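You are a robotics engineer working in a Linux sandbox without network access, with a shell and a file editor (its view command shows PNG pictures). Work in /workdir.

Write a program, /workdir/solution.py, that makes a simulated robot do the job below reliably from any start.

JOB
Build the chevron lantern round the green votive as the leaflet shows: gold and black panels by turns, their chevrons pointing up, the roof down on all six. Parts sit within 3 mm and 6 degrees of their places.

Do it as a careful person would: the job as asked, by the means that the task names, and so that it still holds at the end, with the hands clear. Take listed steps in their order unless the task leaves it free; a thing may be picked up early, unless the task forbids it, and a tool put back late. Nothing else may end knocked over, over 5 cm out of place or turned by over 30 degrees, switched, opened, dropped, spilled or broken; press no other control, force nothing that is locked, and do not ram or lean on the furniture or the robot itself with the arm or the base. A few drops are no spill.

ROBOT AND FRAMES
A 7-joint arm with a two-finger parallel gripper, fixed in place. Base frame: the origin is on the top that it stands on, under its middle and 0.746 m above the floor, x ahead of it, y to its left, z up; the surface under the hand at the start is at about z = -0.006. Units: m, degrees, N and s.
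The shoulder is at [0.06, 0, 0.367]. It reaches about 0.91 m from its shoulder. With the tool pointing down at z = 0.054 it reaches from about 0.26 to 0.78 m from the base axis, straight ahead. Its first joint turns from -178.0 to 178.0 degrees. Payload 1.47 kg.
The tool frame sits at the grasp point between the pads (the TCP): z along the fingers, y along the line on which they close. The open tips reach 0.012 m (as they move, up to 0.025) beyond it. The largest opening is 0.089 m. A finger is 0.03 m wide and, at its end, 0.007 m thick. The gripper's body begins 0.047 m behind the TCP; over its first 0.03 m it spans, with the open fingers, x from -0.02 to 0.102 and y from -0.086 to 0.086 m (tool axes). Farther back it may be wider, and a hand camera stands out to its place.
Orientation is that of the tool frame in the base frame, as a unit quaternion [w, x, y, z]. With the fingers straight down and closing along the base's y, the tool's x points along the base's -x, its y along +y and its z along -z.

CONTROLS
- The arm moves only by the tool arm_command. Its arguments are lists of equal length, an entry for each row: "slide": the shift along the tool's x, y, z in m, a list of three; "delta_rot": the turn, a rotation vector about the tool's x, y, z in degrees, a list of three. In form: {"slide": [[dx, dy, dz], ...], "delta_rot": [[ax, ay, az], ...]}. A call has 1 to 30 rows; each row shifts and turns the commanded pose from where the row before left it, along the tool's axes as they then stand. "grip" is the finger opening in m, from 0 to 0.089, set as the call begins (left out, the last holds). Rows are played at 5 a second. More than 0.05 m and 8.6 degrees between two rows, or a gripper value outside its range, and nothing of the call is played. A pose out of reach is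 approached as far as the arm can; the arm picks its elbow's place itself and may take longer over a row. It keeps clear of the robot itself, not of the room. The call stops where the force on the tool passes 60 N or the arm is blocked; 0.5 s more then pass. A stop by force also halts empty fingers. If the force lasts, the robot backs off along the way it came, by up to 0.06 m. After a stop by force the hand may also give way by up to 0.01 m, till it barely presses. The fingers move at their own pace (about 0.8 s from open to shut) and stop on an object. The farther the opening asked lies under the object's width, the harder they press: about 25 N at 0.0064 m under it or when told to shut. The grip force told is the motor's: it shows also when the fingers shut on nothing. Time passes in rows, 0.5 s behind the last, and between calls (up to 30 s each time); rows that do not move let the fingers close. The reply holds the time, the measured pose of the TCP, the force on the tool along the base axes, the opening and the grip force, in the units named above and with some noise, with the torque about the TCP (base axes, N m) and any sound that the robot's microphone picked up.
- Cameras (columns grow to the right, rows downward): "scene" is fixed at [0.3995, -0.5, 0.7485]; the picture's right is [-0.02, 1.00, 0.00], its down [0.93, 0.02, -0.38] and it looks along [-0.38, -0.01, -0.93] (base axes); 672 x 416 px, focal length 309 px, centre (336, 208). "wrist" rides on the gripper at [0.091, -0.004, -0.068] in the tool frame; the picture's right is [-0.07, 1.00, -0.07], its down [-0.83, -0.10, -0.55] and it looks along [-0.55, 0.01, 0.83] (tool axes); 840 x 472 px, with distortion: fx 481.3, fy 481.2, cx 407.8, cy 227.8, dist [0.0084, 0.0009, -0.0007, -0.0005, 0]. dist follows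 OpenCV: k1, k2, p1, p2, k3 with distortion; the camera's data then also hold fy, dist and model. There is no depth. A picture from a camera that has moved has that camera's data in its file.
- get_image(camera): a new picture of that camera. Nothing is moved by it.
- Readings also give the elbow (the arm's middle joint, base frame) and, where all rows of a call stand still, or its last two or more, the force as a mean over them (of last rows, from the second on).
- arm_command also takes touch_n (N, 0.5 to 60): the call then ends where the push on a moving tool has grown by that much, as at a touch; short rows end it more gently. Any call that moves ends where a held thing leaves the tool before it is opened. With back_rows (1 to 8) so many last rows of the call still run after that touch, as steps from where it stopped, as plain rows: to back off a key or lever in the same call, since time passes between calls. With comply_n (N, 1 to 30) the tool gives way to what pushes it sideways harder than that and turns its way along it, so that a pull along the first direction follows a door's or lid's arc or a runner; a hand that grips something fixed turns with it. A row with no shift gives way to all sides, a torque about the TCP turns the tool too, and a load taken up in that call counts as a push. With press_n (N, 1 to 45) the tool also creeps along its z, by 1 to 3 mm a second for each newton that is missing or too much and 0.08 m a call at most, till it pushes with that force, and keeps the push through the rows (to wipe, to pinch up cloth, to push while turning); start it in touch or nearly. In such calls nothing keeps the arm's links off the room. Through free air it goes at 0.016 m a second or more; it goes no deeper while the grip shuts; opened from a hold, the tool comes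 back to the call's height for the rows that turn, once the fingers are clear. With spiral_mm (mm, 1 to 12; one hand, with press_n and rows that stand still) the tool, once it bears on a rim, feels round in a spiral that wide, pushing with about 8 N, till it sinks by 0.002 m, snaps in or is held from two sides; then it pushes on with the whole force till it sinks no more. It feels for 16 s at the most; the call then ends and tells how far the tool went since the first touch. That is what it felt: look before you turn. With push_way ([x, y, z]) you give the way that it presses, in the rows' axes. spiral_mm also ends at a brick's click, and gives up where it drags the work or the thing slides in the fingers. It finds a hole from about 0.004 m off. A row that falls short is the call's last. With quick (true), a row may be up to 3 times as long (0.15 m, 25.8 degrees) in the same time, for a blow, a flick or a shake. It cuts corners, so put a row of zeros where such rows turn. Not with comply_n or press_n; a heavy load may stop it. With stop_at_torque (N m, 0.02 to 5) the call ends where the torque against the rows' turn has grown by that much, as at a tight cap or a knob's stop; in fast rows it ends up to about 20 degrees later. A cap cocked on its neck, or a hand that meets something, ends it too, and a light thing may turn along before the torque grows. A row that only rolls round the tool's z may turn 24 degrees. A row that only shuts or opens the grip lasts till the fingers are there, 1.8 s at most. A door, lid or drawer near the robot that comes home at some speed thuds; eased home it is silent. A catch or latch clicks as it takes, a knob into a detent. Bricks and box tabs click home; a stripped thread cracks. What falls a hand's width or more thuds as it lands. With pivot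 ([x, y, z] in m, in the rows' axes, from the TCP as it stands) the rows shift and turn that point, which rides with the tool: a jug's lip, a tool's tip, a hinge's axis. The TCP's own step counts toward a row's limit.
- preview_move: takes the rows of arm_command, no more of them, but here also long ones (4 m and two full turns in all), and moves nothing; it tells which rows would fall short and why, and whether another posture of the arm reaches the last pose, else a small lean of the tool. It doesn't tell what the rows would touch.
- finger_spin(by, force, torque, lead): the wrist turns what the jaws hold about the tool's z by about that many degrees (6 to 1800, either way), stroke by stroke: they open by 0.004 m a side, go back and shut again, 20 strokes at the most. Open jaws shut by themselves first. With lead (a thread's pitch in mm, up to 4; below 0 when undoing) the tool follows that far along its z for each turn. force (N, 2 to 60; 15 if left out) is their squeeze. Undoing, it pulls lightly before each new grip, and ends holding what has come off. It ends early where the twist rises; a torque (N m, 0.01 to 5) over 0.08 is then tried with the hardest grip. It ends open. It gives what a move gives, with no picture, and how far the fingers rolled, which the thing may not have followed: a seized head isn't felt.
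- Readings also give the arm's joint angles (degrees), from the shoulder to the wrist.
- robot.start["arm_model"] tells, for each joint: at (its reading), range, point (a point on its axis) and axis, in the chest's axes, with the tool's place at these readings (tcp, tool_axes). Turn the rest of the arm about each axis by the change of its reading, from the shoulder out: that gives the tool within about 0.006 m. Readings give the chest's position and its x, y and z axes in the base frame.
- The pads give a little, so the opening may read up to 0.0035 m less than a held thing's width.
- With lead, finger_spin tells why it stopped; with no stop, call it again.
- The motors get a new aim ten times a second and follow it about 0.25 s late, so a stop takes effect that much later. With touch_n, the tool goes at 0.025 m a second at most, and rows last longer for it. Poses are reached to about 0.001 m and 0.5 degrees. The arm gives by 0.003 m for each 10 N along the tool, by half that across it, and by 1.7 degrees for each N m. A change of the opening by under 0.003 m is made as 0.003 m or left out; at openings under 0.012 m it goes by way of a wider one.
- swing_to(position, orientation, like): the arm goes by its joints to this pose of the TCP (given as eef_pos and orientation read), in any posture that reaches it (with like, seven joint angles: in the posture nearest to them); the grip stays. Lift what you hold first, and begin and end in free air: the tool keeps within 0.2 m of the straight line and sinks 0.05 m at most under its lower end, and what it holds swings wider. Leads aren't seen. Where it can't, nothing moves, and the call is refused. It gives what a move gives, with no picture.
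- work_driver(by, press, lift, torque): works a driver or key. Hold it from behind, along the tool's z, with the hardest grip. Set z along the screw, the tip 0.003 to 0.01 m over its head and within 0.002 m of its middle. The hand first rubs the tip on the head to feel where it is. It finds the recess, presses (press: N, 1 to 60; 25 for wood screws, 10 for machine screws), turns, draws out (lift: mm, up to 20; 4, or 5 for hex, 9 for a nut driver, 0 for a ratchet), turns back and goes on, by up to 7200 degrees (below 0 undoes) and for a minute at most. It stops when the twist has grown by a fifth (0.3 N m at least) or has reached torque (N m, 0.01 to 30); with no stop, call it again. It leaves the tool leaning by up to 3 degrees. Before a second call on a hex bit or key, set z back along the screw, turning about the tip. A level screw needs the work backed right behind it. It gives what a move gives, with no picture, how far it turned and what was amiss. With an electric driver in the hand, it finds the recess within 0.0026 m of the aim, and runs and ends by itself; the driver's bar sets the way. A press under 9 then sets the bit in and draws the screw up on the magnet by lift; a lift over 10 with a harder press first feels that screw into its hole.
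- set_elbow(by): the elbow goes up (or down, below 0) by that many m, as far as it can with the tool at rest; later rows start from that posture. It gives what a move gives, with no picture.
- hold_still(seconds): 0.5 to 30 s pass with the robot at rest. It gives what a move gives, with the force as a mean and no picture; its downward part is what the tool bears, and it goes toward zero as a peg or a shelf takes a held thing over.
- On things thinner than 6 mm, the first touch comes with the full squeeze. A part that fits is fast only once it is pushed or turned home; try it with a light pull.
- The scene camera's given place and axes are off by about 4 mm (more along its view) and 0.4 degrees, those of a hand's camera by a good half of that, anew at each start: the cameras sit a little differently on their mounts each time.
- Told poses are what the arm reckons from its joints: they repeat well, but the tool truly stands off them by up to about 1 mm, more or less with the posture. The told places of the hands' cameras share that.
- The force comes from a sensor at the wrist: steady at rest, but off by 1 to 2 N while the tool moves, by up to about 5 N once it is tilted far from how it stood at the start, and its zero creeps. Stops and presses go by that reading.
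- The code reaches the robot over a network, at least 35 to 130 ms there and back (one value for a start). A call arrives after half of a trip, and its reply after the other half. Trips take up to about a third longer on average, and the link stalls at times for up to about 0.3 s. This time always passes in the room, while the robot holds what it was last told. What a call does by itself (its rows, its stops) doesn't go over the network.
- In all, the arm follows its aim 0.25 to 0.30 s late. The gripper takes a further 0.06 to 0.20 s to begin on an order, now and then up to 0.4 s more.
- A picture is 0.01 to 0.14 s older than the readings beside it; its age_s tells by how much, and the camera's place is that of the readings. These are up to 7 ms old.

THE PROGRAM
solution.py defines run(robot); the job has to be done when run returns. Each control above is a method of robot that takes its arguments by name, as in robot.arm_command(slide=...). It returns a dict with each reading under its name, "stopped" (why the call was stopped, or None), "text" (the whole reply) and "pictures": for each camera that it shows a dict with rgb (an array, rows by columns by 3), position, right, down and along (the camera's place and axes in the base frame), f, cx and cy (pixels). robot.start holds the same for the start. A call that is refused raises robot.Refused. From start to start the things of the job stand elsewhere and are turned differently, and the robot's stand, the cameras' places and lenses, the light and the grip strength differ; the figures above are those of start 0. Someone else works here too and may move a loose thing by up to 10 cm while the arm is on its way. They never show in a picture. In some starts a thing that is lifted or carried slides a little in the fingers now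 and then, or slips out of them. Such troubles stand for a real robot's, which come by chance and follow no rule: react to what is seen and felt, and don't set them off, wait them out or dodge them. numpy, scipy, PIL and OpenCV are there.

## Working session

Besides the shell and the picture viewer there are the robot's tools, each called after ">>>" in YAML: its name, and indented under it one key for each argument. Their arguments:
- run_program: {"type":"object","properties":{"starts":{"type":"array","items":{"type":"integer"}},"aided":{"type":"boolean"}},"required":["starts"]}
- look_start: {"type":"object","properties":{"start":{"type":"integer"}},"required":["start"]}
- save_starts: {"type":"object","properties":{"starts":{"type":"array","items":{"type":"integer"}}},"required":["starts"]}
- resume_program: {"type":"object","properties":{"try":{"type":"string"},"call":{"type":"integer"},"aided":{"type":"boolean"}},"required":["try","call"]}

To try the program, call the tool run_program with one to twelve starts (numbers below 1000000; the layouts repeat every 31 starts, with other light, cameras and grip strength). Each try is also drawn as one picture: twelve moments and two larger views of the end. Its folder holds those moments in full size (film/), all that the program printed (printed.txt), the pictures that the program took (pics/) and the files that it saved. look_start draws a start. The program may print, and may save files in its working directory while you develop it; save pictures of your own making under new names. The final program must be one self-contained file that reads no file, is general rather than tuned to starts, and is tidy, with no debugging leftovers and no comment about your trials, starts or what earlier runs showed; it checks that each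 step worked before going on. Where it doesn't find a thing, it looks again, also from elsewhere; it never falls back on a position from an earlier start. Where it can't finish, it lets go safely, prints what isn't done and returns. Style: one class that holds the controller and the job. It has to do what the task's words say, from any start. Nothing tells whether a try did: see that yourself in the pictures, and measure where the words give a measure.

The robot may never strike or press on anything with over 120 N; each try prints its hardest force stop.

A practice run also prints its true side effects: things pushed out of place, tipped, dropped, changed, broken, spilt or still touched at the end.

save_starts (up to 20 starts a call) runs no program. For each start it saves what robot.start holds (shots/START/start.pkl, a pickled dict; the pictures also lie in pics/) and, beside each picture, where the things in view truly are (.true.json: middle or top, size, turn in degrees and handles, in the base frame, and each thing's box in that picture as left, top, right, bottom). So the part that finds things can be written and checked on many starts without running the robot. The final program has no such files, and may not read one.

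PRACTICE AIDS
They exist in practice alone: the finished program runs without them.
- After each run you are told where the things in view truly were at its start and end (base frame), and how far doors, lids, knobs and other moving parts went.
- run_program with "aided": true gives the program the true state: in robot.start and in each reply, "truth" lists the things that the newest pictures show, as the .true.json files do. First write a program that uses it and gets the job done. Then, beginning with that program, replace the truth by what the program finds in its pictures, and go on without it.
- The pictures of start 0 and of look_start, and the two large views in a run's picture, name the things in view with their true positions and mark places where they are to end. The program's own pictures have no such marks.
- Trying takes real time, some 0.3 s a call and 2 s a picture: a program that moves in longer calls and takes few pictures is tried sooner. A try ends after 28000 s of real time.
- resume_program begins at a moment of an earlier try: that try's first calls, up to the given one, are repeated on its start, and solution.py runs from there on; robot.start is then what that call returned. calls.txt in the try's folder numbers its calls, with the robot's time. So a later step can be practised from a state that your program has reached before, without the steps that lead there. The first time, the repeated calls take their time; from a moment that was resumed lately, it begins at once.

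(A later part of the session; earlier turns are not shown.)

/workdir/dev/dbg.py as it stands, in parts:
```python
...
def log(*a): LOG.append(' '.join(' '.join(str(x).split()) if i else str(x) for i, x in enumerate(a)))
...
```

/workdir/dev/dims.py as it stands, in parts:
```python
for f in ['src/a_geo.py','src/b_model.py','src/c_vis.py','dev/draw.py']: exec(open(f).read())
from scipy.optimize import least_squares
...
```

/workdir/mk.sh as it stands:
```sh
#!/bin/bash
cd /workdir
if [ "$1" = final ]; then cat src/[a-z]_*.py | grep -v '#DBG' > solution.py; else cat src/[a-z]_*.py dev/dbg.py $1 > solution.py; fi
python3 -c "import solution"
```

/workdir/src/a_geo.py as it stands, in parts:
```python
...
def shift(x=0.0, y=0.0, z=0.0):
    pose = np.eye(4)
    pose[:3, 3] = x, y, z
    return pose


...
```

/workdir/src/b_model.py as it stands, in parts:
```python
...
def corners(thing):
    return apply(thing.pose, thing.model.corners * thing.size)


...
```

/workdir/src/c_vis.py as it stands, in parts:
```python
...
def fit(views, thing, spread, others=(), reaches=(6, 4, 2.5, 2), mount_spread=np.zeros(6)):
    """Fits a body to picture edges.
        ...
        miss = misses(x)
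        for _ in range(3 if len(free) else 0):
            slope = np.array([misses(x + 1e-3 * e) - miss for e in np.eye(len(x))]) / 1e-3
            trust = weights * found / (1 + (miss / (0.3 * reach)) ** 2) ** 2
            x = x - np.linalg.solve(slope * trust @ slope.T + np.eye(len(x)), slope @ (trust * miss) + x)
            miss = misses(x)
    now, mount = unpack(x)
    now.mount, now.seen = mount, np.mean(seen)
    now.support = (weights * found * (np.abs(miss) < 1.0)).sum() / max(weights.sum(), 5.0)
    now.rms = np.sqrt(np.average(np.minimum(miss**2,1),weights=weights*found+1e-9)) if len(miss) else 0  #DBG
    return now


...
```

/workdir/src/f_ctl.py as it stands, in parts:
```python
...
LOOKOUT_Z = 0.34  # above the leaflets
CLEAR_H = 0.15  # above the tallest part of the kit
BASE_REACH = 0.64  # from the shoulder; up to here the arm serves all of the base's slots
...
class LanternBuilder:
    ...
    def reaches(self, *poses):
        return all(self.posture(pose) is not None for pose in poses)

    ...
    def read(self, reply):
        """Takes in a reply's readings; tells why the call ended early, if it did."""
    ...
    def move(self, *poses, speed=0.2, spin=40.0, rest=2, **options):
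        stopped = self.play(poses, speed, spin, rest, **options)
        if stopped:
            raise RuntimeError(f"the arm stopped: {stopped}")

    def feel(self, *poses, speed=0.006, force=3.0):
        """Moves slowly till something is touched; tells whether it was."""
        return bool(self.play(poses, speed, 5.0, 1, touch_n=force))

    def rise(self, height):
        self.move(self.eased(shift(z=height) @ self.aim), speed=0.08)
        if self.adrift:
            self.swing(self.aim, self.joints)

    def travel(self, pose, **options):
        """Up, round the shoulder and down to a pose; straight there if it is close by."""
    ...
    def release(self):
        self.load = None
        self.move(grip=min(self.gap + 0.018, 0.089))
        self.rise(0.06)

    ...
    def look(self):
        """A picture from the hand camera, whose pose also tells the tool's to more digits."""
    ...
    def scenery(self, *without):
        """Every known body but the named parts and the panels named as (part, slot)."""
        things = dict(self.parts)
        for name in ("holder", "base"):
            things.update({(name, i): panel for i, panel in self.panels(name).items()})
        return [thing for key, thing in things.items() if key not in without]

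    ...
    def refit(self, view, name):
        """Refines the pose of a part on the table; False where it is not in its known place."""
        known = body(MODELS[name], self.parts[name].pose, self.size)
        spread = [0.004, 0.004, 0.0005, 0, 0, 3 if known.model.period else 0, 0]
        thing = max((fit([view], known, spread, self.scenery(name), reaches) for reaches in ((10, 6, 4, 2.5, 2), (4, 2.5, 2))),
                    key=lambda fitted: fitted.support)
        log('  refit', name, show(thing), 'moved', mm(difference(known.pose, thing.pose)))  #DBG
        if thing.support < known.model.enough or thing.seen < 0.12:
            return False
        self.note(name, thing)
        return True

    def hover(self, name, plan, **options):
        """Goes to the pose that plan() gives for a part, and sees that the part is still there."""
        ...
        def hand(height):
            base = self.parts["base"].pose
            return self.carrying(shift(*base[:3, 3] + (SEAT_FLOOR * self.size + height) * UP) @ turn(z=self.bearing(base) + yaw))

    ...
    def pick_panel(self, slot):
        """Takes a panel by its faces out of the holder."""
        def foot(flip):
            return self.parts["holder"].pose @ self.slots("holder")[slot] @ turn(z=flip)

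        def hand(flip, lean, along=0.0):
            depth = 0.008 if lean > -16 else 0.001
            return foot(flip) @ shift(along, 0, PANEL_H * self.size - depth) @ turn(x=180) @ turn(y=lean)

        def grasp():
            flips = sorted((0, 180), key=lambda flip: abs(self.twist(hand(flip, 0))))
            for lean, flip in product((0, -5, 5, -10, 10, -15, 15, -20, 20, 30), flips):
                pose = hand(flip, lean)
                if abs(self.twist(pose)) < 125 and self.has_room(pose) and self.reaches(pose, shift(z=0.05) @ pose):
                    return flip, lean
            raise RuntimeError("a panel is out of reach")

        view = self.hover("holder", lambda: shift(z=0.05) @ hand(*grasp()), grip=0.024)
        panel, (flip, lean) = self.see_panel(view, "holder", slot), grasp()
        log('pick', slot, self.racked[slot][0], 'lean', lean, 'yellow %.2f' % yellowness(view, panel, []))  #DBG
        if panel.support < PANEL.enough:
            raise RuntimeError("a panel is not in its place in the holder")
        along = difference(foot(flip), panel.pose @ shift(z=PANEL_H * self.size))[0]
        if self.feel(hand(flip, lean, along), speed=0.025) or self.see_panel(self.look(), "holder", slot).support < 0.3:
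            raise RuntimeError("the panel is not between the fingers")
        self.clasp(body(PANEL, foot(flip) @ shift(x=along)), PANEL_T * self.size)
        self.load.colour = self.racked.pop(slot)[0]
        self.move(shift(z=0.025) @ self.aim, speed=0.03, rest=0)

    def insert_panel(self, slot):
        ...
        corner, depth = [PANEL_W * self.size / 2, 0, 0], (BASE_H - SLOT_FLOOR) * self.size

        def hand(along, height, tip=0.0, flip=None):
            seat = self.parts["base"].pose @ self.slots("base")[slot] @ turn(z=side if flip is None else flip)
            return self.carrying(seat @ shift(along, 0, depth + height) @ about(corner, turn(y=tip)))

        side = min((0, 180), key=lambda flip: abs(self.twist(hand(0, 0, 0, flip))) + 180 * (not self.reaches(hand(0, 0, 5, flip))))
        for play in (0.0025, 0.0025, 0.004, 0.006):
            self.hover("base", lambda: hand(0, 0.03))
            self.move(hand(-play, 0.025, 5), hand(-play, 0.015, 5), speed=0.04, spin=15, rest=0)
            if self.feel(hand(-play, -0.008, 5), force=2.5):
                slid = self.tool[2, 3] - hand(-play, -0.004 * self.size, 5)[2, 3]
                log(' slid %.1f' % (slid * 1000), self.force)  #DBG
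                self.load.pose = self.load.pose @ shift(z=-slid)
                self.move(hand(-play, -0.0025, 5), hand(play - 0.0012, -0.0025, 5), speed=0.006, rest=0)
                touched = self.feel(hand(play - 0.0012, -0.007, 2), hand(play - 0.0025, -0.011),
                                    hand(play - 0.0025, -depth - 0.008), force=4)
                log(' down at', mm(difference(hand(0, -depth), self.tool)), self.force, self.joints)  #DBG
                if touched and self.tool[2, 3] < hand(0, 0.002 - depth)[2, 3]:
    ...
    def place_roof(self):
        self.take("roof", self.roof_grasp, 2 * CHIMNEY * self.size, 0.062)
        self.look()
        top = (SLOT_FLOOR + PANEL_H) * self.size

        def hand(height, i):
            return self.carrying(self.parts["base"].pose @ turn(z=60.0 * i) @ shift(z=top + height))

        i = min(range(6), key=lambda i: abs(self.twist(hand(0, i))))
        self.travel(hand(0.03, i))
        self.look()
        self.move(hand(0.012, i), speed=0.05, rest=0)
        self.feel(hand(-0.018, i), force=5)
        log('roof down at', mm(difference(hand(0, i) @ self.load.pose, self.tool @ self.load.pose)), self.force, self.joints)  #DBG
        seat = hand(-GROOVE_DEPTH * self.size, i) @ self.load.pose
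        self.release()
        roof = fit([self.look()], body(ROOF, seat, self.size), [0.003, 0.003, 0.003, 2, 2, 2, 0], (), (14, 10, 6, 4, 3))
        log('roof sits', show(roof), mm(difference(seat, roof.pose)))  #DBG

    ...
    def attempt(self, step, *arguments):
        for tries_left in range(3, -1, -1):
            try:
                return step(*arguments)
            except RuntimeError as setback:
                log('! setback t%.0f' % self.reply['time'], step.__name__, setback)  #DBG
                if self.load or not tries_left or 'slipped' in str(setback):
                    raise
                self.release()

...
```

View /workdir/tmp/p.png

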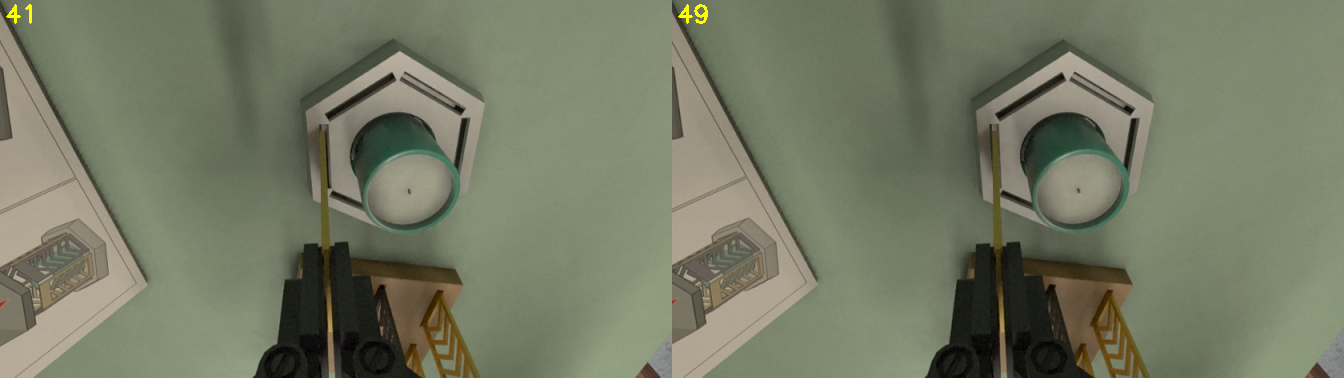

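```bash
cd /workdir && cat > dev/cal.py <<'E'
import pickle,sys,glob,re,numpy as np
for d in sorted(glob.glob('/workdir/runs/*'))[-int(sys.argv[1]):]:
    c=pickle.load(open(d+'/rec.pkl','rb'))
    T={}
    for _,_,o in c[::-1]:
        if isinstance(o,dict):
            for t in o.get('truth',[]): T[t['name']]=t
    l=[x for x in open(d+'/log.txt') if x.startswith('calib')][-1]
    v=[float(x) for x in re.findall(r'-?\d+\.?\d*',l)]
    b=T['lantern base']; k=(b['size'][0]+b['size'][1]+T['lantern roof']['size'][0]+T['lantern roof']['size'][1]+T['panel holder']['size'][0])/(0.14318+0.124+0.13856+0.12+0.15)
    print(d.split('/')[-1],'dx %.1f dy %.1f dz %.1f dk %.4f sup %.2f rms %.2f'%(v[0]-b['centre'][0]*1e3,v[1]-b['centre'][1]*1e3,v[2]-b['foot_top_z'][0]*1e3,v[5]-k,v[6],v[8]),v[9:])
E
python3 dev/cal.py 8; grep -h '^ down at' runs/015_start{5,8,10}/log.txt | cut -c1-70
```

```text
014_start10 dx 0.2 dy 0.0 dz 0.6 dk 0.0035 sup 0.98 rms 0.26 [-1.85, -0.31, -4.42, -0.11, -0.1, -0.1]
014_start18 dx -0.9 dy 1.5 dz 0.3 dk 0.0049 sup 0.98 rms 0.19 [-0.7, 3.12, -2.62, -0.11, -0.06, 0.08]
014_start5 dx -0.1 dy -0.5 dz -0.5 dk 0.0075 sup 0.96 rms 0.38 [-0.59, 0.45, 3.27, 0.16, -0.04, -0.04]
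014_start8 dx -0.9 dy 0.2 dz -0.9 dk 0.0049 sup 0.96 rms 0.26 [-1.47, 2.29, -0.1, 0.12, 0.09, 0.06]
015_start10 dx 0.3 dy 0.1 dz -1.2 dk 0.0042 sup 0.97 rms 0.29 [-1.51, -1.3, -3.1, -0.16, -0.21, 0.26]
015_start18 dx -0.9 dy 1.5 dz 0.2 dk 0.0054 sup 0.98 rms 0.20 [-0.82, 3.17, -2.73, -0.1, -0.03, 0.04]
015_start5 dx -0.1 dy -0.5 dz -0.7 dk 0.0076 sup 0.96 rms 0.38 [-0.57, 0.25, 3.32, 0.14, -0.03, -0.1]
015_start8 dx -0.7 dy 0.1 dz 0.0 dk 0.0036 sup 0.96 rms 0.23 [-1.04, 2.5, -0.5, 0.1, -0.06, 0.12]
 down at [ 0.72 -0.39 -0.23 -0.09 -0.14 0.02] [-0.6 0.2 0.7] [67. 57.8
 down at [ 0.24 0.29 -0.51 -0.07 0.01 -0.02] [0.1 0.3 0.6] [ 58.2 37.7
 down at [ 0.15 -0.34 -0.14 -0.22 0.05 -0.04] [-0.5 0.4 0.7] [ 58. 50.
 down at [ 0. -0.44 0. -0.07 -0.01 0.08] [-0.4 0.1 0.3] [67.2 48.1 -3.
 down at [ 0.07 -0.71 -0.03 -0.21 -0.01 0.01] [-0.4 0.4 0.2] [ 66.9 42
 down at [ 0.11 -0.05 -0.29 -0.09 -0.13 -0.1 ] [-0.6 0.5 0.5] [ 58.1 5
 down at [-0.11 0.57 -0.18 -0.25 0.04 -0.01] [ 0.5 -0.1 0.6] [ -6.5 21
 down at [ 0.76 -0.24 -0.3 0.05 -0.13 0.13] [ 0.5 -0.7 0.8] [-14.8 18.
 down at [ 0.45 0.49 -0.26 0.02 -0.11 0.1 ] [0.7 0.5 0.6] [ -1.7 29.5 
 down at [ 0.62 0.36 -0.11 0.11 -0.29 0.01] [0.3 0.1 0.2] [ 8.1 16.9 -
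 down at [ 0.87 -0. -0. 0.01 -0.25 0.22] [0.2 0.3 0.8] [ 0.3 24.1 -3.2
 down at [ 0.75 -0.3 -0.14 -0.15 0.04 -0.22] [-0.2 -0.4 0.6] [ 39. 36.
 down at [ 0.04 -0.3 0.26 0.12 -0.21 -0.02] [ 0.1 -0.4 0.6] [ 35.9 28.
 down at [ 0.21 -0.27 -0.12 -0.12 -0.02 -0.08] [-0.9 -0.1 0.9] [ 33.9 
 down at [ 0.15 0.12 -0.22 0.09 -0.12 -0.22] [-0.2 -0.3 0.6] [ 46.4 28
 down at [0.67 0.43 0.03 0.05 0.03 0.01] [ 0.3 -0.1 0.7] [ 44.6 35.9 -
 down at [ 0.25 -0.3 -0.24 -0.13 -0.12 0.12] [ 0. -0.5 0.6] [ 49.7 44.
```

```bash
cd /workdir && python3 - <<'E'
s=open('src/f_ctl.py').read()
s=s.replace("CLEAR_H = 0.15  # above the tallest part of the kit","CLEAR_H = 0.165  # above the tallest part of the kit, with room for a load that slides")
s=s.replace('''        spread = [0.004, 0.004, 0.0005, 0, 0, 3 if known.model.period else 0, 0]
        thing = max((fit([view], known, spread, self.scenery(name), reaches) for reaches in ((10, 6, 4, 2.5, 2), (4, 2.5, 2))),
                    key=lambda fitted: fitted.support)
''','''        spread, others = np.array([0.004, 0.004, 0.0005, 0, 0, 3 if known.model.period else 0, 0]), self.scenery(name)
        near, far = fit([view], known, spread / 12, others), fit([view], known, spread, others, (14, 10, 6, 4, 2.5, 2))
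        thing = near if near.support > far.support - 0.03 else far
''')
s=s.replace("thing.seen < 0.12","thing.seen < 0.06")
s=s.replace("depth = 0.008 if lean > -16 else 0.001","depth = min(0.016, 0.037 + 0.0019 * lean)")
s=s.replace("self.reaches(pose, shift(z=0.05) @ pose)","self.reaches(pose, shift(z=0.055) @ pose)")
s=s.replace("lambda: shift(z=0.05) @ hand(*grasp()), grip=0.024)","lambda: shift(z=0.055) @ hand(*grasp()), grip=0.02)")
s=s.replace('''            self.hover("base", lambda: hand(0, 0.03))
            self.move(hand(-play, 0.025, 5), hand(-play, 0.015, 5), speed=0.04, spin=15, rest=0)
            if self.feel(hand(-play, -0.008, 5), force=2.5):''','''            self.hover("base", lambda: hand(0, 0.04))
            self.move(hand(-play, 0.034, 5), spin=15, rest=0)
            if self.feel(hand(-play, -0.008, 5), speed=0.008, force=2.5):''')
s=s.replace('''        self.move(grip=min(self.gap + 0.018, 0.089))
        self.rise(0.06)''','''        self.move(grip=min(self.gap + 0.012, 0.089))
        self.rise(0.07)''')
s=s.replace('''        self.travel(hand(0.03, i))
        self.look()
        self.move(hand(0.012, i), speed=0.05, rest=0)
        self.feel(hand(-0.018, i), force=5)''','''        self.travel(hand(0.035, i))
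        self.look()
        self.move(hand(0.02, i), speed=0.05, rest=0)
        self.feel(hand(-0.018, i), speed=0.008, force=5)''')
s=s.replace("if self.load or not tries_left or 'slipped' in str(setback):","if self.load or not tries_left or ('slipped' in str(setback) and step == self.place_panel):")
open('src/f_ctl.py','w').write(s)
s=open('src/c_vis.py').read()
s=s.replace('''    now.support = (weights * found * (np.abs(miss) < 1.0)).sum() / max(weights.sum(), 5.0)''','''    tolerance = max(1.0, 0.0005 * views[0].focal[0] / np.linalg.norm(corners(now).mean(axis=0) - views[0].pose[:3, 3]))
    now.support = (weights * found * (np.abs(miss) < tolerance)).sum() / max(weights.sum(), 5.0)''')
open('src/c_vis.py','w').write(s)
E
./mk.sh
```

```text
(no output)
```

>>> run_program:
  starts: [8,10,18,4,16,19,17,1]
  aided: true

```text
start 8: the program ran to its end; ended at 287 s after 144 calls; force stops 0; side effects: none; picture: runs/016_start8/film.png
truly, at the start (base frame, m): green votive middle [0.664, -0.062, 0.027], turned -147.0 degrees; gold chevron panel middle [0.343, 0.086, 0.055], turned -27.0 degrees; black chevron panel middle [0.319, 0.039, 0.055], turned -27.0 degrees; gold chevron panel middle [0.251, 0.073, 0.055], turned -27.0 degrees; black chevron panel middle [0.228, 0.026, 0.055], turned -27.0 degrees; gold chevron panel middle [0.296, -0.008, 0.055], turned -27.0 degrees; black chevron panel middle [0.274, 0.12, 0.055], turned -27.0 degrees; lantern roof middle [0.751, 0.078, 0.026], turned -44.0 degrees; lantern base middle [0.517, 0.016, 0.007], turned -43.0 degrees; panel holder middle [0.284, 0.054, 0.007], turned -27.0 degrees; lantern leaflet middle [0.504, 0.363, 0.126], turned -15.0 degrees
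truly, at the end (base frame, m): green votive middle [0.519, 0.018, 0.036], turned -139.0 degrees; black chevron panel middle [0.473, 0.028, 0.055], turned 77.0 degrees; gold chevron panel middle [0.561, 0.008, 0.055], turned 77.0 degrees; gold chevron panel middle [0.487, -0.015, 0.055], turned -43.0 degrees; black chevron panel middle [0.531, -0.025, 0.055], turned 17.0 degrees; lantern roof middle [0.516, 0.017, 0.126], turned -43.0 degrees; lantern base middle [0.518, 0.018, 0.007], turned -43.0 degrees; panel holder middle [0.284, 0.054, 0.007], turned -27.0 degrees; lantern leaflet middle [0.504, 0.363, 0.126], turned -15.0 degrees

start 10: the program ran to its end; ended at 307 s after 159 calls; force stops 0; side effects: none; picture: runs/016_start10/film.png
truly, at the start (base frame, m): green votive middle [0.693, 0.047, 0.032], turned -165.0 degrees; gold chevron panel middle [0.278, 0.191, 0.062], turned 0.0 degrees; black chevron panel middle [0.278, 0.249, 0.062], turned 0.0 degrees; gold chevron panel middle [0.362, 0.307, 0.062], turned 0.0 degrees; black chevron panel middle [0.278, 0.307, 0.062], turned 0.0 degrees; gold chevron panel middle [0.362, 0.191, 0.062], turned 0.0 degrees; black chevron panel middle [0.362, 0.249, 0.062], turned 0.0 degrees; lantern roof middle [0.772, 0.344, 0.03], turned 7.0 degrees; pump stem middle [0.073, 0.362, 0.076], turned -34.0 degrees; panel holder middle [0.32, 0.247, 0.009], turned 0.0 degrees; lantern leaflet middle [0.52, 0.548, 0.139], turned -1.0 degrees; pump holder middle [0.099, 0.345, 0.027], turned -34.0 degrees; lantern base middle [0.533, 0.299, 0.009], turned -36.0 degrees
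truly, at the end (base frame, m): green votive middle [0.534, 0.299, 0.041], turned -138.0 degrees; gold chevron panel middle [0.513, 0.344, 0.062], turned 24.0 degrees; black chevron panel middle [0.553, 0.254, 0.062], turned 24.0 degrees; gold chevron panel middle [0.504, 0.259, 0.062], turned -36.0 degrees; black chevron panel middle [0.484, 0.303, 0.062], turned 84.0 degrees; lantern roof middle [0.535, 0.299, 0.141], turned 24.0 degrees; lantern base middle [0.533, 0.299, 0.009], turned -36.0 degrees; lantern leaflet middle [0.52, 0.548, 0.139], turned -1.0 degrees; panel holder middle [0.32, 0.247, 0.009], turned 0.0 degrees; pump stem middle [0.125, 0.327, 0.076], turned -34.0 degrees; pump head middle [0.156, 0.239, 0.009], turned 6.0 degrees

start 18: the program ran to its end; ended at 300 s after 158 calls; force stops 0; side effects: none; picture: runs/016_start18/film.png
truly, at the start (base frame, m): green votive middle [0.73, 0.16, 0.03], turned 85.0 degrees; gold chevron panel middle [0.389, 0.271, 0.057], turned -4.0 degrees; black chevron panel middle [0.392, 0.323, 0.057], turned -4.0 degrees; gold chevron panel middle [0.464, 0.266, 0.057], turned -4.0 degrees; black chevron panel middle [0.471, 0.375, 0.057], turned 176.0 degrees; gold chevron panel middle [0.396, 0.379, 0.057], turned -4.0 degrees; black chevron panel middle [0.468, 0.318, 0.057], turned 176.0 degrees; lantern roof middle [0.824, 0.36, 0.029], turned -3.0 degrees; panel holder middle [0.43, 0.323, 0.01], turned -4.0 degrees
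truly, at the end (base frame, m): green votive middle [0.612, 0.336, 0.038], turned 100.0 degrees; gold chevron panel middle [0.576, 0.308, 0.057], turned -51.0 degrees; black chevron panel middle [0.57, 0.351, 0.057], turned -110.0 degrees; gold chevron panel middle [0.605, 0.379, 0.057], turned 10.0 degrees; lantern roof middle [0.611, 0.335, 0.128], turned 9.0 degrees; lantern base middle [0.611, 0.336, 0.009], turned 9.0 degrees; panel holder middle [0.43, 0.323, 0.01], turned -4.0 degrees; lantern leaflet middle [0.647, 0.657, 0.133], turned 12.0 degrees; pump stem middle [0.229, 0.381, 0.075], turned 3.0 degrees

start 4: the program ran to its end; ended at 314 s after 156 calls; force stops 0; side effects: none; picture: runs/016_start4/film.png
truly, at the start (base frame, m): green votive middle [0.399, -0.492, 0.024], turned -161.0 degrees; gold chevron panel middle [0.469, -0.149, 0.054], turned -87.0 degrees; black chevron panel middle [0.526, -0.147, 0.054], turned -87.0 degrees; gold chevron panel middle [0.474, -0.232, 0.054], turned -87.0 degrees; black chevron panel middle [0.587, -0.226, 0.054], turned -87.0 degrees; gold chevron panel middle [0.583, -0.144, 0.054], turned -87.0 degrees; black chevron panel middle [0.53, -0.229, 0.054], turned -87.0 degrees; lantern roof middle [0.738, -0.486, 0.023], turned 128.0 degrees; pump stem middle [0.445, -0.012, 0.074], turned -38.0 degrees; pump stem middle [0.392, 0.03, 0.074], turned -38.0 degrees; pump holder middle [0.418, 0.008, 0.021], turned -38.0 degrees; pump head middle [0.317, -0.057, 0.003], turned -81.0 degrees; panel holder middle [0.526, -0.188, 0.002], turned -87.0 degrees; pump head middle [0.276, 0.018, 0.003], turned -23.0 degrees; pump collar middle [0.219, 0.082, 0.001], turned -83.0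 degrees
truly, at the end (base frame, m): green votive middle [0.582, -0.409, 0.033], turned -141.0 degrees; gold chevron panel middle [0.543, -0.438, 0.054], turned -53.0 degrees; lantern roof middle [0.582, -0.409, 0.131], turned 127.0 degrees; lantern base middle [0.581, -0.409, 0.002], turned -53.0 degrees; panel holder middle [0.526, -0.188, 0.002], turned -87.0 degrees; lantern leaflet middle [0.86, -0.307, 0.13], turned -56.0 degrees

start 16: the program ran to its end; ended at 287 s after 152 calls; force stops 0; side effects: none; picture: runs/016_start16/film.png
truly, at the start (base frame, m): green votive middle [0.632, 0.048, 0.03], turned 42.0 degrees; gold chevron panel middle [0.32, 0.188, 0.059], turned 13.0 degrees; black chevron panel middle [0.332, 0.136, 0.059], turned 13.0 degrees; gold chevron panel middle [0.408, 0.153, 0.059], turned 13.0 degrees; black chevron panel middle [0.396, 0.205, 0.059], turned 13.0 degrees; gold chevron panel middle [0.308, 0.241, 0.059], turned 13.0 degrees; black chevron panel middle [0.384, 0.258, 0.059], turned 13.0 degrees; lantern roof middle [0.83, 0.33, 0.029], turned 115.0 degrees
truly, at the end (base frame, m): green votive middle [0.53, 0.237, 0.039], turned 73.0 degrees; gold chevron panel middle [0.511, 0.279, 0.059], turned 22.0 degrees; black chevron panel middle [0.547, 0.195, 0.059], turned 22.0 degrees; black chevron panel middle [0.484, 0.242, 0.059], turned 82.0 degrees; lantern roof middle [0.53, 0.238, 0.132], turned 142.0 degrees; lantern base middle [0.529, 0.237, 0.009], turned 22.0 degrees; lantern leaflet middle [0.45, 0.462, 0.136], turned -5.0 degrees; panel holder middle [0.358, 0.194, 0.01], turned 13.0 degrees; pump head middle [0.188, 0.21, 0.01], turned 0.0 degrees; pump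 stem middle [0.13, 0.322, 0.077], turned -11.0 degrees

start 19: the program ran to its end; ended at 278 s after 144 calls; force stops 0; side effects: none; picture: runs/016_start19/film.png
truly, at the start (base frame, m): green votive middle [0.438, 0.127, 0.032], turned 88.0 degrees; gold chevron panel middle [0.624, -0.222, 0.063], turned 150.0 degrees; black chevron panel middle [0.654, -0.171, 0.063], turned 150.0 degrees; gold chevron panel middle [0.58, -0.128, 0.063], turned 150.0 degrees; black chevron panel middle [0.61, -0.078, 0.063], turned 150.0 degrees; gold chevron panel middle [0.551, -0.179, 0.063], turned 150.0 degrees; black chevron panel middle [0.683, -0.121, 0.063], turned 150.0 degrees; lantern roof middle [0.239, 0.083, 0.031], turned 47.0 degrees; lantern leaflet middle [0.333, -0.321, 0.134], turned 142.0 degrees; lantern base middle [0.371, -0.053, 0.009], turned 110.0 degrees
truly, at the end (base frame, m): green votive middle [0.372, -0.054, 0.042], turned 60.0 degrees; gold chevron panel middle [0.333, -0.022, 0.063], turned -129.0 degrees; black chevron panel middle [0.379, -0.004, 0.063], turned 170.0 degrees; black chevron panel middle [0.324, -0.07, 0.063], turned 110.0 degrees; lantern roof middle [0.373, -0.054, 0.143], turned -10.0 degrees; lantern base middle [0.372, -0.053, 0.009], turned 110.0 degrees; lantern leaflet middle [0.333, -0.321, 0.134], turned 142.0 degrees; panel holder middle [0.618, -0.147, 0.01], turned 150.0 degrees

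start 17: the program ran to its end; ended at 282 s after 145 calls; force stops 0; side effects: none; picture: runs/016_start17/film.png
truly, at the start (base frame, m): green votive middle [0.313, -0.229, 0.024], turned -51.0 degrees; gold chevron panel middle [0.425, -0.52, 0.051], turned 149.0 degrees; black chevron panel middle [0.399, -0.564, 0.051], turned 149.0 degrees; gold chevron panel middle [0.335, -0.525, 0.051], turned 149.0 degrees; black chevron panel middle [0.361, -0.482, 0.051], turned 149.0 degrees; gold chevron panel middle [0.309, -0.569, 0.051], turned 149.0 degrees; black chevron panel middle [0.373, -0.607, 0.051], turned 149.0 degrees; lantern roof middle [0.174, -0.233, 0.023], turned 94.0 degrees; lantern leaflet middle [-0.01, -0.474, 0.117], turned 105.0 degrees; lantern base middle [0.244, -0.393, 0.004], turned 150.0 degrees; panel holder middle [0.368, -0.543, 0.004], turned 149.0 degrees; pump stem middle [0.251, -0.771, 0.069], turned 122.0 degrees; pump head middle [0.369, -0.722, 0.005], turned 135.0 degrees; pump holder middle [0.267, -0.797, 0.022], turned 122.0 degrees
truly, at the end (base frame, m): gold chevron panel middle [0.222, -0.355, 0.051], turned 31.0 degrees; black chevron panel middle [0.266, -0.431, 0.051], turned 31.0 degrees; gold chevron panel middle [0.287, -0.392, 0.051], turned 91.0 degrees; black chevron panel middle [0.265, -0.355, 0.051], turned 151.0 degrees; gold chevron panel middle [0.222, -0.431, 0.051], turned 151.0 degrees; lantern roof middle [0.243, -0.394, 0.12], turned 91.0 degrees; lantern base middle [0.244, -0.393, 0.004], turned 151.0 degrees; panel holder middle [0.368, -0.543, 0.004], turned 149.0 degrees; lantern leaflet middle [-0.01, -0.474, 0.117], turned 105.0 degrees; pump stem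 middle [0.251, -0.771, 0.069], turned 122.0 degrees; pump head middle [0.369, -0.722, 0.005], turned 135.0 degrees

start 1: the program ran to its end; ended at 137 s after 72 calls; force stops 0; side effects: none; picture: runs/016_start1/film.png
truly, at the start (base frame, m): green votive middle [0.057, -0.659, 0.027], turned 50.0 degrees; gold chevron panel middle [0.07, -0.212, 0.058], turned -79.0 degrees; black chevron panel middle [0.128, -0.201, 0.058], turned -79.0 degrees; gold chevron panel middle [0.145, -0.286, 0.058], turned -79.0 degrees; black chevron panel middle [0.187, -0.189, 0.058], turned -79.0 degrees; gold chevron panel middle [0.086, -0.297, 0.058], turned -79.0 degrees; black chevron panel middle [0.203, -0.274, 0.058], turned -79.0 degrees; lantern roof middle [0.244, -0.731, 0.026], turned -16.0 degrees; lantern leaflet middle [0.434, -0.447, 0.118], turned -100.0 degrees; panel holder middle [0.134, -0.244, 0.004], turned -79.0 degrees; lantern base middle [0.134, -0.492, 0.004], turned -113.0 degrees; pump stem middle [0.315, -0.071, 0.071], turned -99.0 degrees; pump stem middle [0.324, -0.008, 0.071], turned -99.0 degrees; pump head middle [0.178, -0.076, 0.003], turned -109.0 degrees; pump holder middle [0.32, -0.04, 0.021], turned -99.0 degrees
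truly, at the end (base frame, m): green votive middle [0.135, -0.492, 0.037], turned 59.0 degrees; gold chevron panel middle [0.073, -0.239, 0.043], turned 101.0 degrees; black chevron panel middle [0.128, -0.201, 0.058], turned -79.0 degrees; gold chevron panel middle [0.095, -0.521, 0.058], turned -53.0 degrees; black chevron panel middle [0.187, -0.189, 0.058], turned -79.0 degrees; gold chevron panel middle [0.128, -0.443, 0.058], turned 7.0 degrees; black chevron panel middle [0.203, -0.274, 0.058], turned -79.0 degrees; lantern roof middle [0.244, -0.731, 0.026], turned -16.0 degrees; panel holder middle [0.134, -0.244, 0.004], turned -79.0 degrees; pump head middle [0.178, -0.076, 0.003], turned -109.0 degrees; pump stem middle [0.315, -0.071, 0.071], turned -99.0 degrees; pump stem middle [0.324, -0.008, 0.071], turned -99.0 degrees; pump head middle [0.188, 0.039, 0.003], turned -131.0 degrees; lantern base middle [0.134, -0.492, 0.004], turned -113.0 degrees; pump holder middle [0.32, -0.04, 0.021], turned -99.0 degrees
RuntimeError: a part slipped out of the fingers
```

```bash
cd /workdir; python3 dev/ev.py 8
```

```text
016_start1 t137 BAD vot r1.0 h0.3 t0 | roof r263.1 h-113.7 t0 y-23 | g2 b!(r229 h7 t3) b!(r308 h7 t3) b!(r291 h7 t3) g2 g!(r261 h24 t91)
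       ! lost 137.2 [ 0.0687 -0.2148 0.2583] stopped in row 5: the held thing left the tool; the commanded pose is now the measured one
       ! setback t137 place_panel a part slipped out of the fingers
           raise RuntimeError("a part slipped out of the fingers")
       RuntimeError: a part slipped out of the fingers
016_start10 t306 OK  vot r1.0 h-0.5 t0 | roof r2.0 h-0.7 t0 y0 | g0 b0 g0 b0 g0 b0
       ! insertion failed [ 0.64 -0.07 9.61 -0.13 -0.07 -0.07]
016_start16 t287 OK  vot r1.0 h0.2 t0 | roof r1.4 h0.3 t0 y0 | g1 b0 g0 b1 g0 b0
       ! not there votive
016_start17 t282 OK  vot r0.0 h-0.4 t0 | roof r1.4 h0.5 t0 y0 | g0 b0 g0 b0 g0 b0
016_start18 t300 OK  vot r1.0 h0.5 t0 | roof r1.0 h1.0 t0 y0 | g0 b0 g0 b0 g0 b0
       ! insertion failed [ 5.67 0.08 6.52 -0.18 -4.83 0.02]
       ! insertion failed [ 5.94 0.2 5.72 0.03 -4.58 -0.03]
016_start19 t278 OK  vot r1.0 h0.4 t0 | roof r1.4 h0.5 t0 y0 | b0 g0 b1 g0 b0 g0
016_start4 t314 OK  vot r1.0 h-0.3 t0 | roof r1.0 h-0.5 t0 y0 | g0 b0 g0 b0 g0 b0
       ! not there base
016_start8 t287 OK  vot r1.0 h-0.6 t0 | roof r2.2 h-0.5 t0 y0 | g1 b0 g2 b1 g0 b1
```

```bash
cd /workdir && for s in 8 10 16 17 19; do echo == $s; grep -v '^  look' runs/016_start$s/log.txt | grep 'refit base' | tail -1 | cut -c1-150;  grep -v '^  look' runs/016_start$s/log.txt | tail -10 | grep -v '^#' | cut -c1-150; done; python3 - <<'E'
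import pickle
c=pickle.load(open('/workdir/runs/016_start1/rec.pkl','rb'))
for i in range(69,73):
    n,k,o=c[i]
    if 'time' in o: print(i,n,len(k.get('slide',[])),o['time'],o['eef_pos'],o['finger_gap'],o.get('sound'),[k for k in o if 'sound' in k or 'hear' in k],[(t['centre'],t['tilt']) for t in o['truth'] if 'gold' in t['name'] and t['centre'][1]>-0.3])
E
```

```text
== 8
  refit base [517.7 18.1 -5.1] yaw 17.51 tilt 0.00 k 0.9616 sup 0.99 seen 0.09 rms 0.21 moved [ 0.09 0.02 -0. 0. 0. -0.01]
  refit roof [750.1 77.7 -4.5] yaw 16.59 tilt 0.00 k 0.9616 sup 0.80 seen 0.88 rms 0.37 moved [-0.18 0.13 0.08 0. 0. 0.04]
clasp gap 0.0344 want 0.0346 [0.2 0.2 0.2] [-0.08 0.16 -0.02 0.21 0.03 0.09] [ 3.7 67.4 5. 56.3 -5.3 56.6 -7.8]
  load [750.2 77.8 15.9] yaw 16.56 tilt 0.11 k 0.9616 sup 0.84 seen 0.76 rms 0.23 [ 0.34 -0.21 0.03 -0.04 -0.1 0.02]
  load [519.6 19.1 142.3] yaw 17.38 tilt 1.05 k 0.9616 sup 0.67 seen 0.77 rms 0.56 [ 2.55 0.46 1.23 0.36 -1.16 -0.04]
roof down at [ 1.2 0.2 -9.26 0.22 -0.44 -0.14] [ 0.4 0. -0.3] [ -3.3 13.7 5.6 130.1 -2.4 37. -13.3]
roof sits [516.5 17.7 96.9] yaw 17.64 tilt 0.24 k 0.9616 sup 0.65 seen 1.00 rms 0.64 [-1.25 -0.03 1.01 -0. -0.24 0.13]
== 10
  refit base [533.4 298.8 -1.6] yaw 24.28 tilt 0.00 k 1.0561 sup 0.98 seen 0.35 rms 0.24 moved [-0.11 -0.3 -0. 0. 0. -0.04]
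  refit roof [771.6 343.6 -1.8] yaw 6.51 tilt 0.00 k 1.0561 sup 0.84 seen 0.75 rms 0.34 moved [ 0.24 -0.2 0.04 0. 0. 0.02]
clasp gap 0.0381 want 0.0380 [-0.6 0. 0.2] [ 0.24 0.16 -0.18 -0.04 0.28 -0.05] [ 38.5 79.6 -27.4 42.8 24.8 42.8 15. ]
  load [770.6 343.7 18.3] yaw 6.45 tilt 0.16 k 1.0561 sup 0.81 seen 0.63 rms 0.29 [-0.34 0.21 0.45 0.15 0.01 0.02]
  load [533.2 298.3 155.8] yaw 24.32 tilt 0.09 k 1.0561 sup 0.84 seen 0.63 rms 0.28 [-0.03 -0.04 -0.06 -0.04 0.03 -0.01]
roof down at [ 0.69 -0.1 -12.1 0.11 0.07 0.01] [-0.1 -0.6 -2.2] [ 66. 22.4 -31.3 126.7 25. 15.4 -8.9]
roof sits [534.4 299.3 108.7] yaw 24.29 tilt 0.10 k 1.0561 sup 0.85 seen 0.86 rms 0.23 [ 1.09 0.03 -0.59 0.09 0.03 0.01]
== 16
  refit base [528.9 237.2 0.1] yaw 21.86 tilt 0.00 k 0.9864 sup 1.00 seen 0.28 rms 0.29 moved [ 0.15 0.32 -0. 0. 0. -0.04]
  refit roof [828.7 330.2 0.7] yaw 54.85 tilt 0.00 k 0.9864 sup 0.76 seen 0.70 rms 0.53 moved [-0.47 -0.1 0.97 0. 0. 0.09]
clasp gap 0.0352 want 0.0355 [ 0.2 -0.1 2.2] [ 0.2 -0.11 -0.28 0.28 -0.26 0.16] [ 23.7 80.3 0.3 45.9 -36.3 18.8 48.5]
  load [831. 330.2 20.1] yaw 66.18 tilt 0.32 k 0.9864 sup 0.78 seen 0.59 rms 0.37 [ 1.84 -1.35 0.28 0.12 -0.34 11.31]
  load [529. 237. 149.5] yaw 81.93 tilt 0.24 k 0.9864 sup 0.87 seen 0.59 rms 0.36 [-0. -0.02 -0.05 -0. 0.02 -0.01]
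roof down at [ 0.82 -0.39 -11.1 -0.02 -0.42 0.16] [ 0.7 -0.4 0.9] [ 82. 39.5 -67.1 142.2 -49.7 -37.5 67.4]
roof sits [528.9 238.4 102.6] yaw 82.02 tilt 0.30 k 0.9864 sup 0.84 seen 0.76 rms 0.28 [ 1.18 0.22 -1.11 0.22 -0.21 0.16]
== 17
  refit base [ 243.1 -393.3 -5.8] yaw 30.63 tilt 0.00 k 0.9308 sup 0.97 seen 0.31 rms 0.17 moved [-0.1 -0.04 -0. 0. 0. -0.04]
  refit roof [ 173.2 -232.3 -5.8] yaw 33.91 tilt 0.00 k 0.9308 sup 0.87 seen 0.88 rms 0.19 moved [ 0.06 -0.03 -0.01 0. 0. 0.05]
clasp gap 0.0332 want 0.0335 [-0.3 0.8 2.4] [-0.76 0.23 0.28 0.05 -0.04 0.09] [-87.4 11.6 10.8 166.7 -45.6 2.9 54.9]
  load [ 172.7 -231.2 14.5] yaw 33.84 tilt 0.13 k 0.9308 sup 0.85 seen 0.75 rms 0.14 [ 0.37 1.31 -0.26 -0.13 -0.14 -0.09]
  load [ 243.4 -392.9 136.7] yaw 30.67 tilt 0.08 k 0.9308 sup 0.87 seen 0.75 rms 0.16 [-0.02 -0. -0.03 -0.04 0.05 0.01]
roof down at [ -0.02 -0.25 -10.64 -0.05 -0.06 0.04] [ 0.4 -0.5 0.2] [-111.9 15.7 46. 135.3 -19.5 35.4 38.5]
roof sits [ 242.9 -393.7 91.3] yaw 30.66 tilt 0.07 k 0.9308 sup 0.90 seen 1.00 rms 0.20 [-0.37 -0.27 -0.58 0. -0.07 0.02]
== 19
  refit base [372. -53. -2.5] yaw 50.70 tilt 0.00 k 1.0690 sup 0.99 seen 0.17 rms 0.23 moved [ 0.2 -0.05 0. 0. 0. -0.02]
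  refit roof [239.2 83.1 -2.5] yaw 47.15 tilt 0.00 k 1.0690 sup 0.90 seen 0.73 rms 0.38 moved [ 0.25 -0.11 0.14 0. 0. -0.01]
clasp gap 0.0385 want 0.0385 [0.8 0.2 0.2] [ 0.22 -0.2 -0.24 0.02 0.11 -0.08] [ 5.7 2.4 18.9 171.7 -17.7 17.9 -5.1]
  load [238.8 82.7 17.7] yaw 47.32 tilt 0.14 k 1.0690 sup 0.94 seen 0.62 rms 0.21 [ 0.57 0.6 0.16 0.08 -0.3 0.17]
  load [372.1 -53.4 152.7] yaw -9.27 tilt 0.25 k 1.0690 sup 0.76 seen 0.62 rms 0.24 [ 0.16 0.01 -3.88 0.01 -0.23 0.2 ]
roof down at [ 0.54 -0.07 -11.85 0.05 -0.09 0.05] [ 0.3 0.4 -2. ] [-13.8 -4.9 4.1 146.8 0.4 50.4 -0.5]
roof sits [372.8 -53.5 109.1] yaw -9.25 tilt 0.16 k 1.0690 sup 0.86 seen 0.61 rms 0.20 [ 0.86 -0.33 -0.69 0.03 -0.15 0.05]
70 arm_command 2 133.8 [0.0677, -0.2128, 0.102] 0.0031 None [] [([0.068, -0.212, 0.058], 0)]
71 arm_command 5 135.4 [0.0674, -0.2129, 0.1268] 0.0031 None [] [([0.067, -0.213, 0.083], 0)]
72 arm_command 17 137.2 [0.0687, -0.2148, 0.2583] 0.0 None [] [([0.073, -0.238, 0.042], 91)]
```

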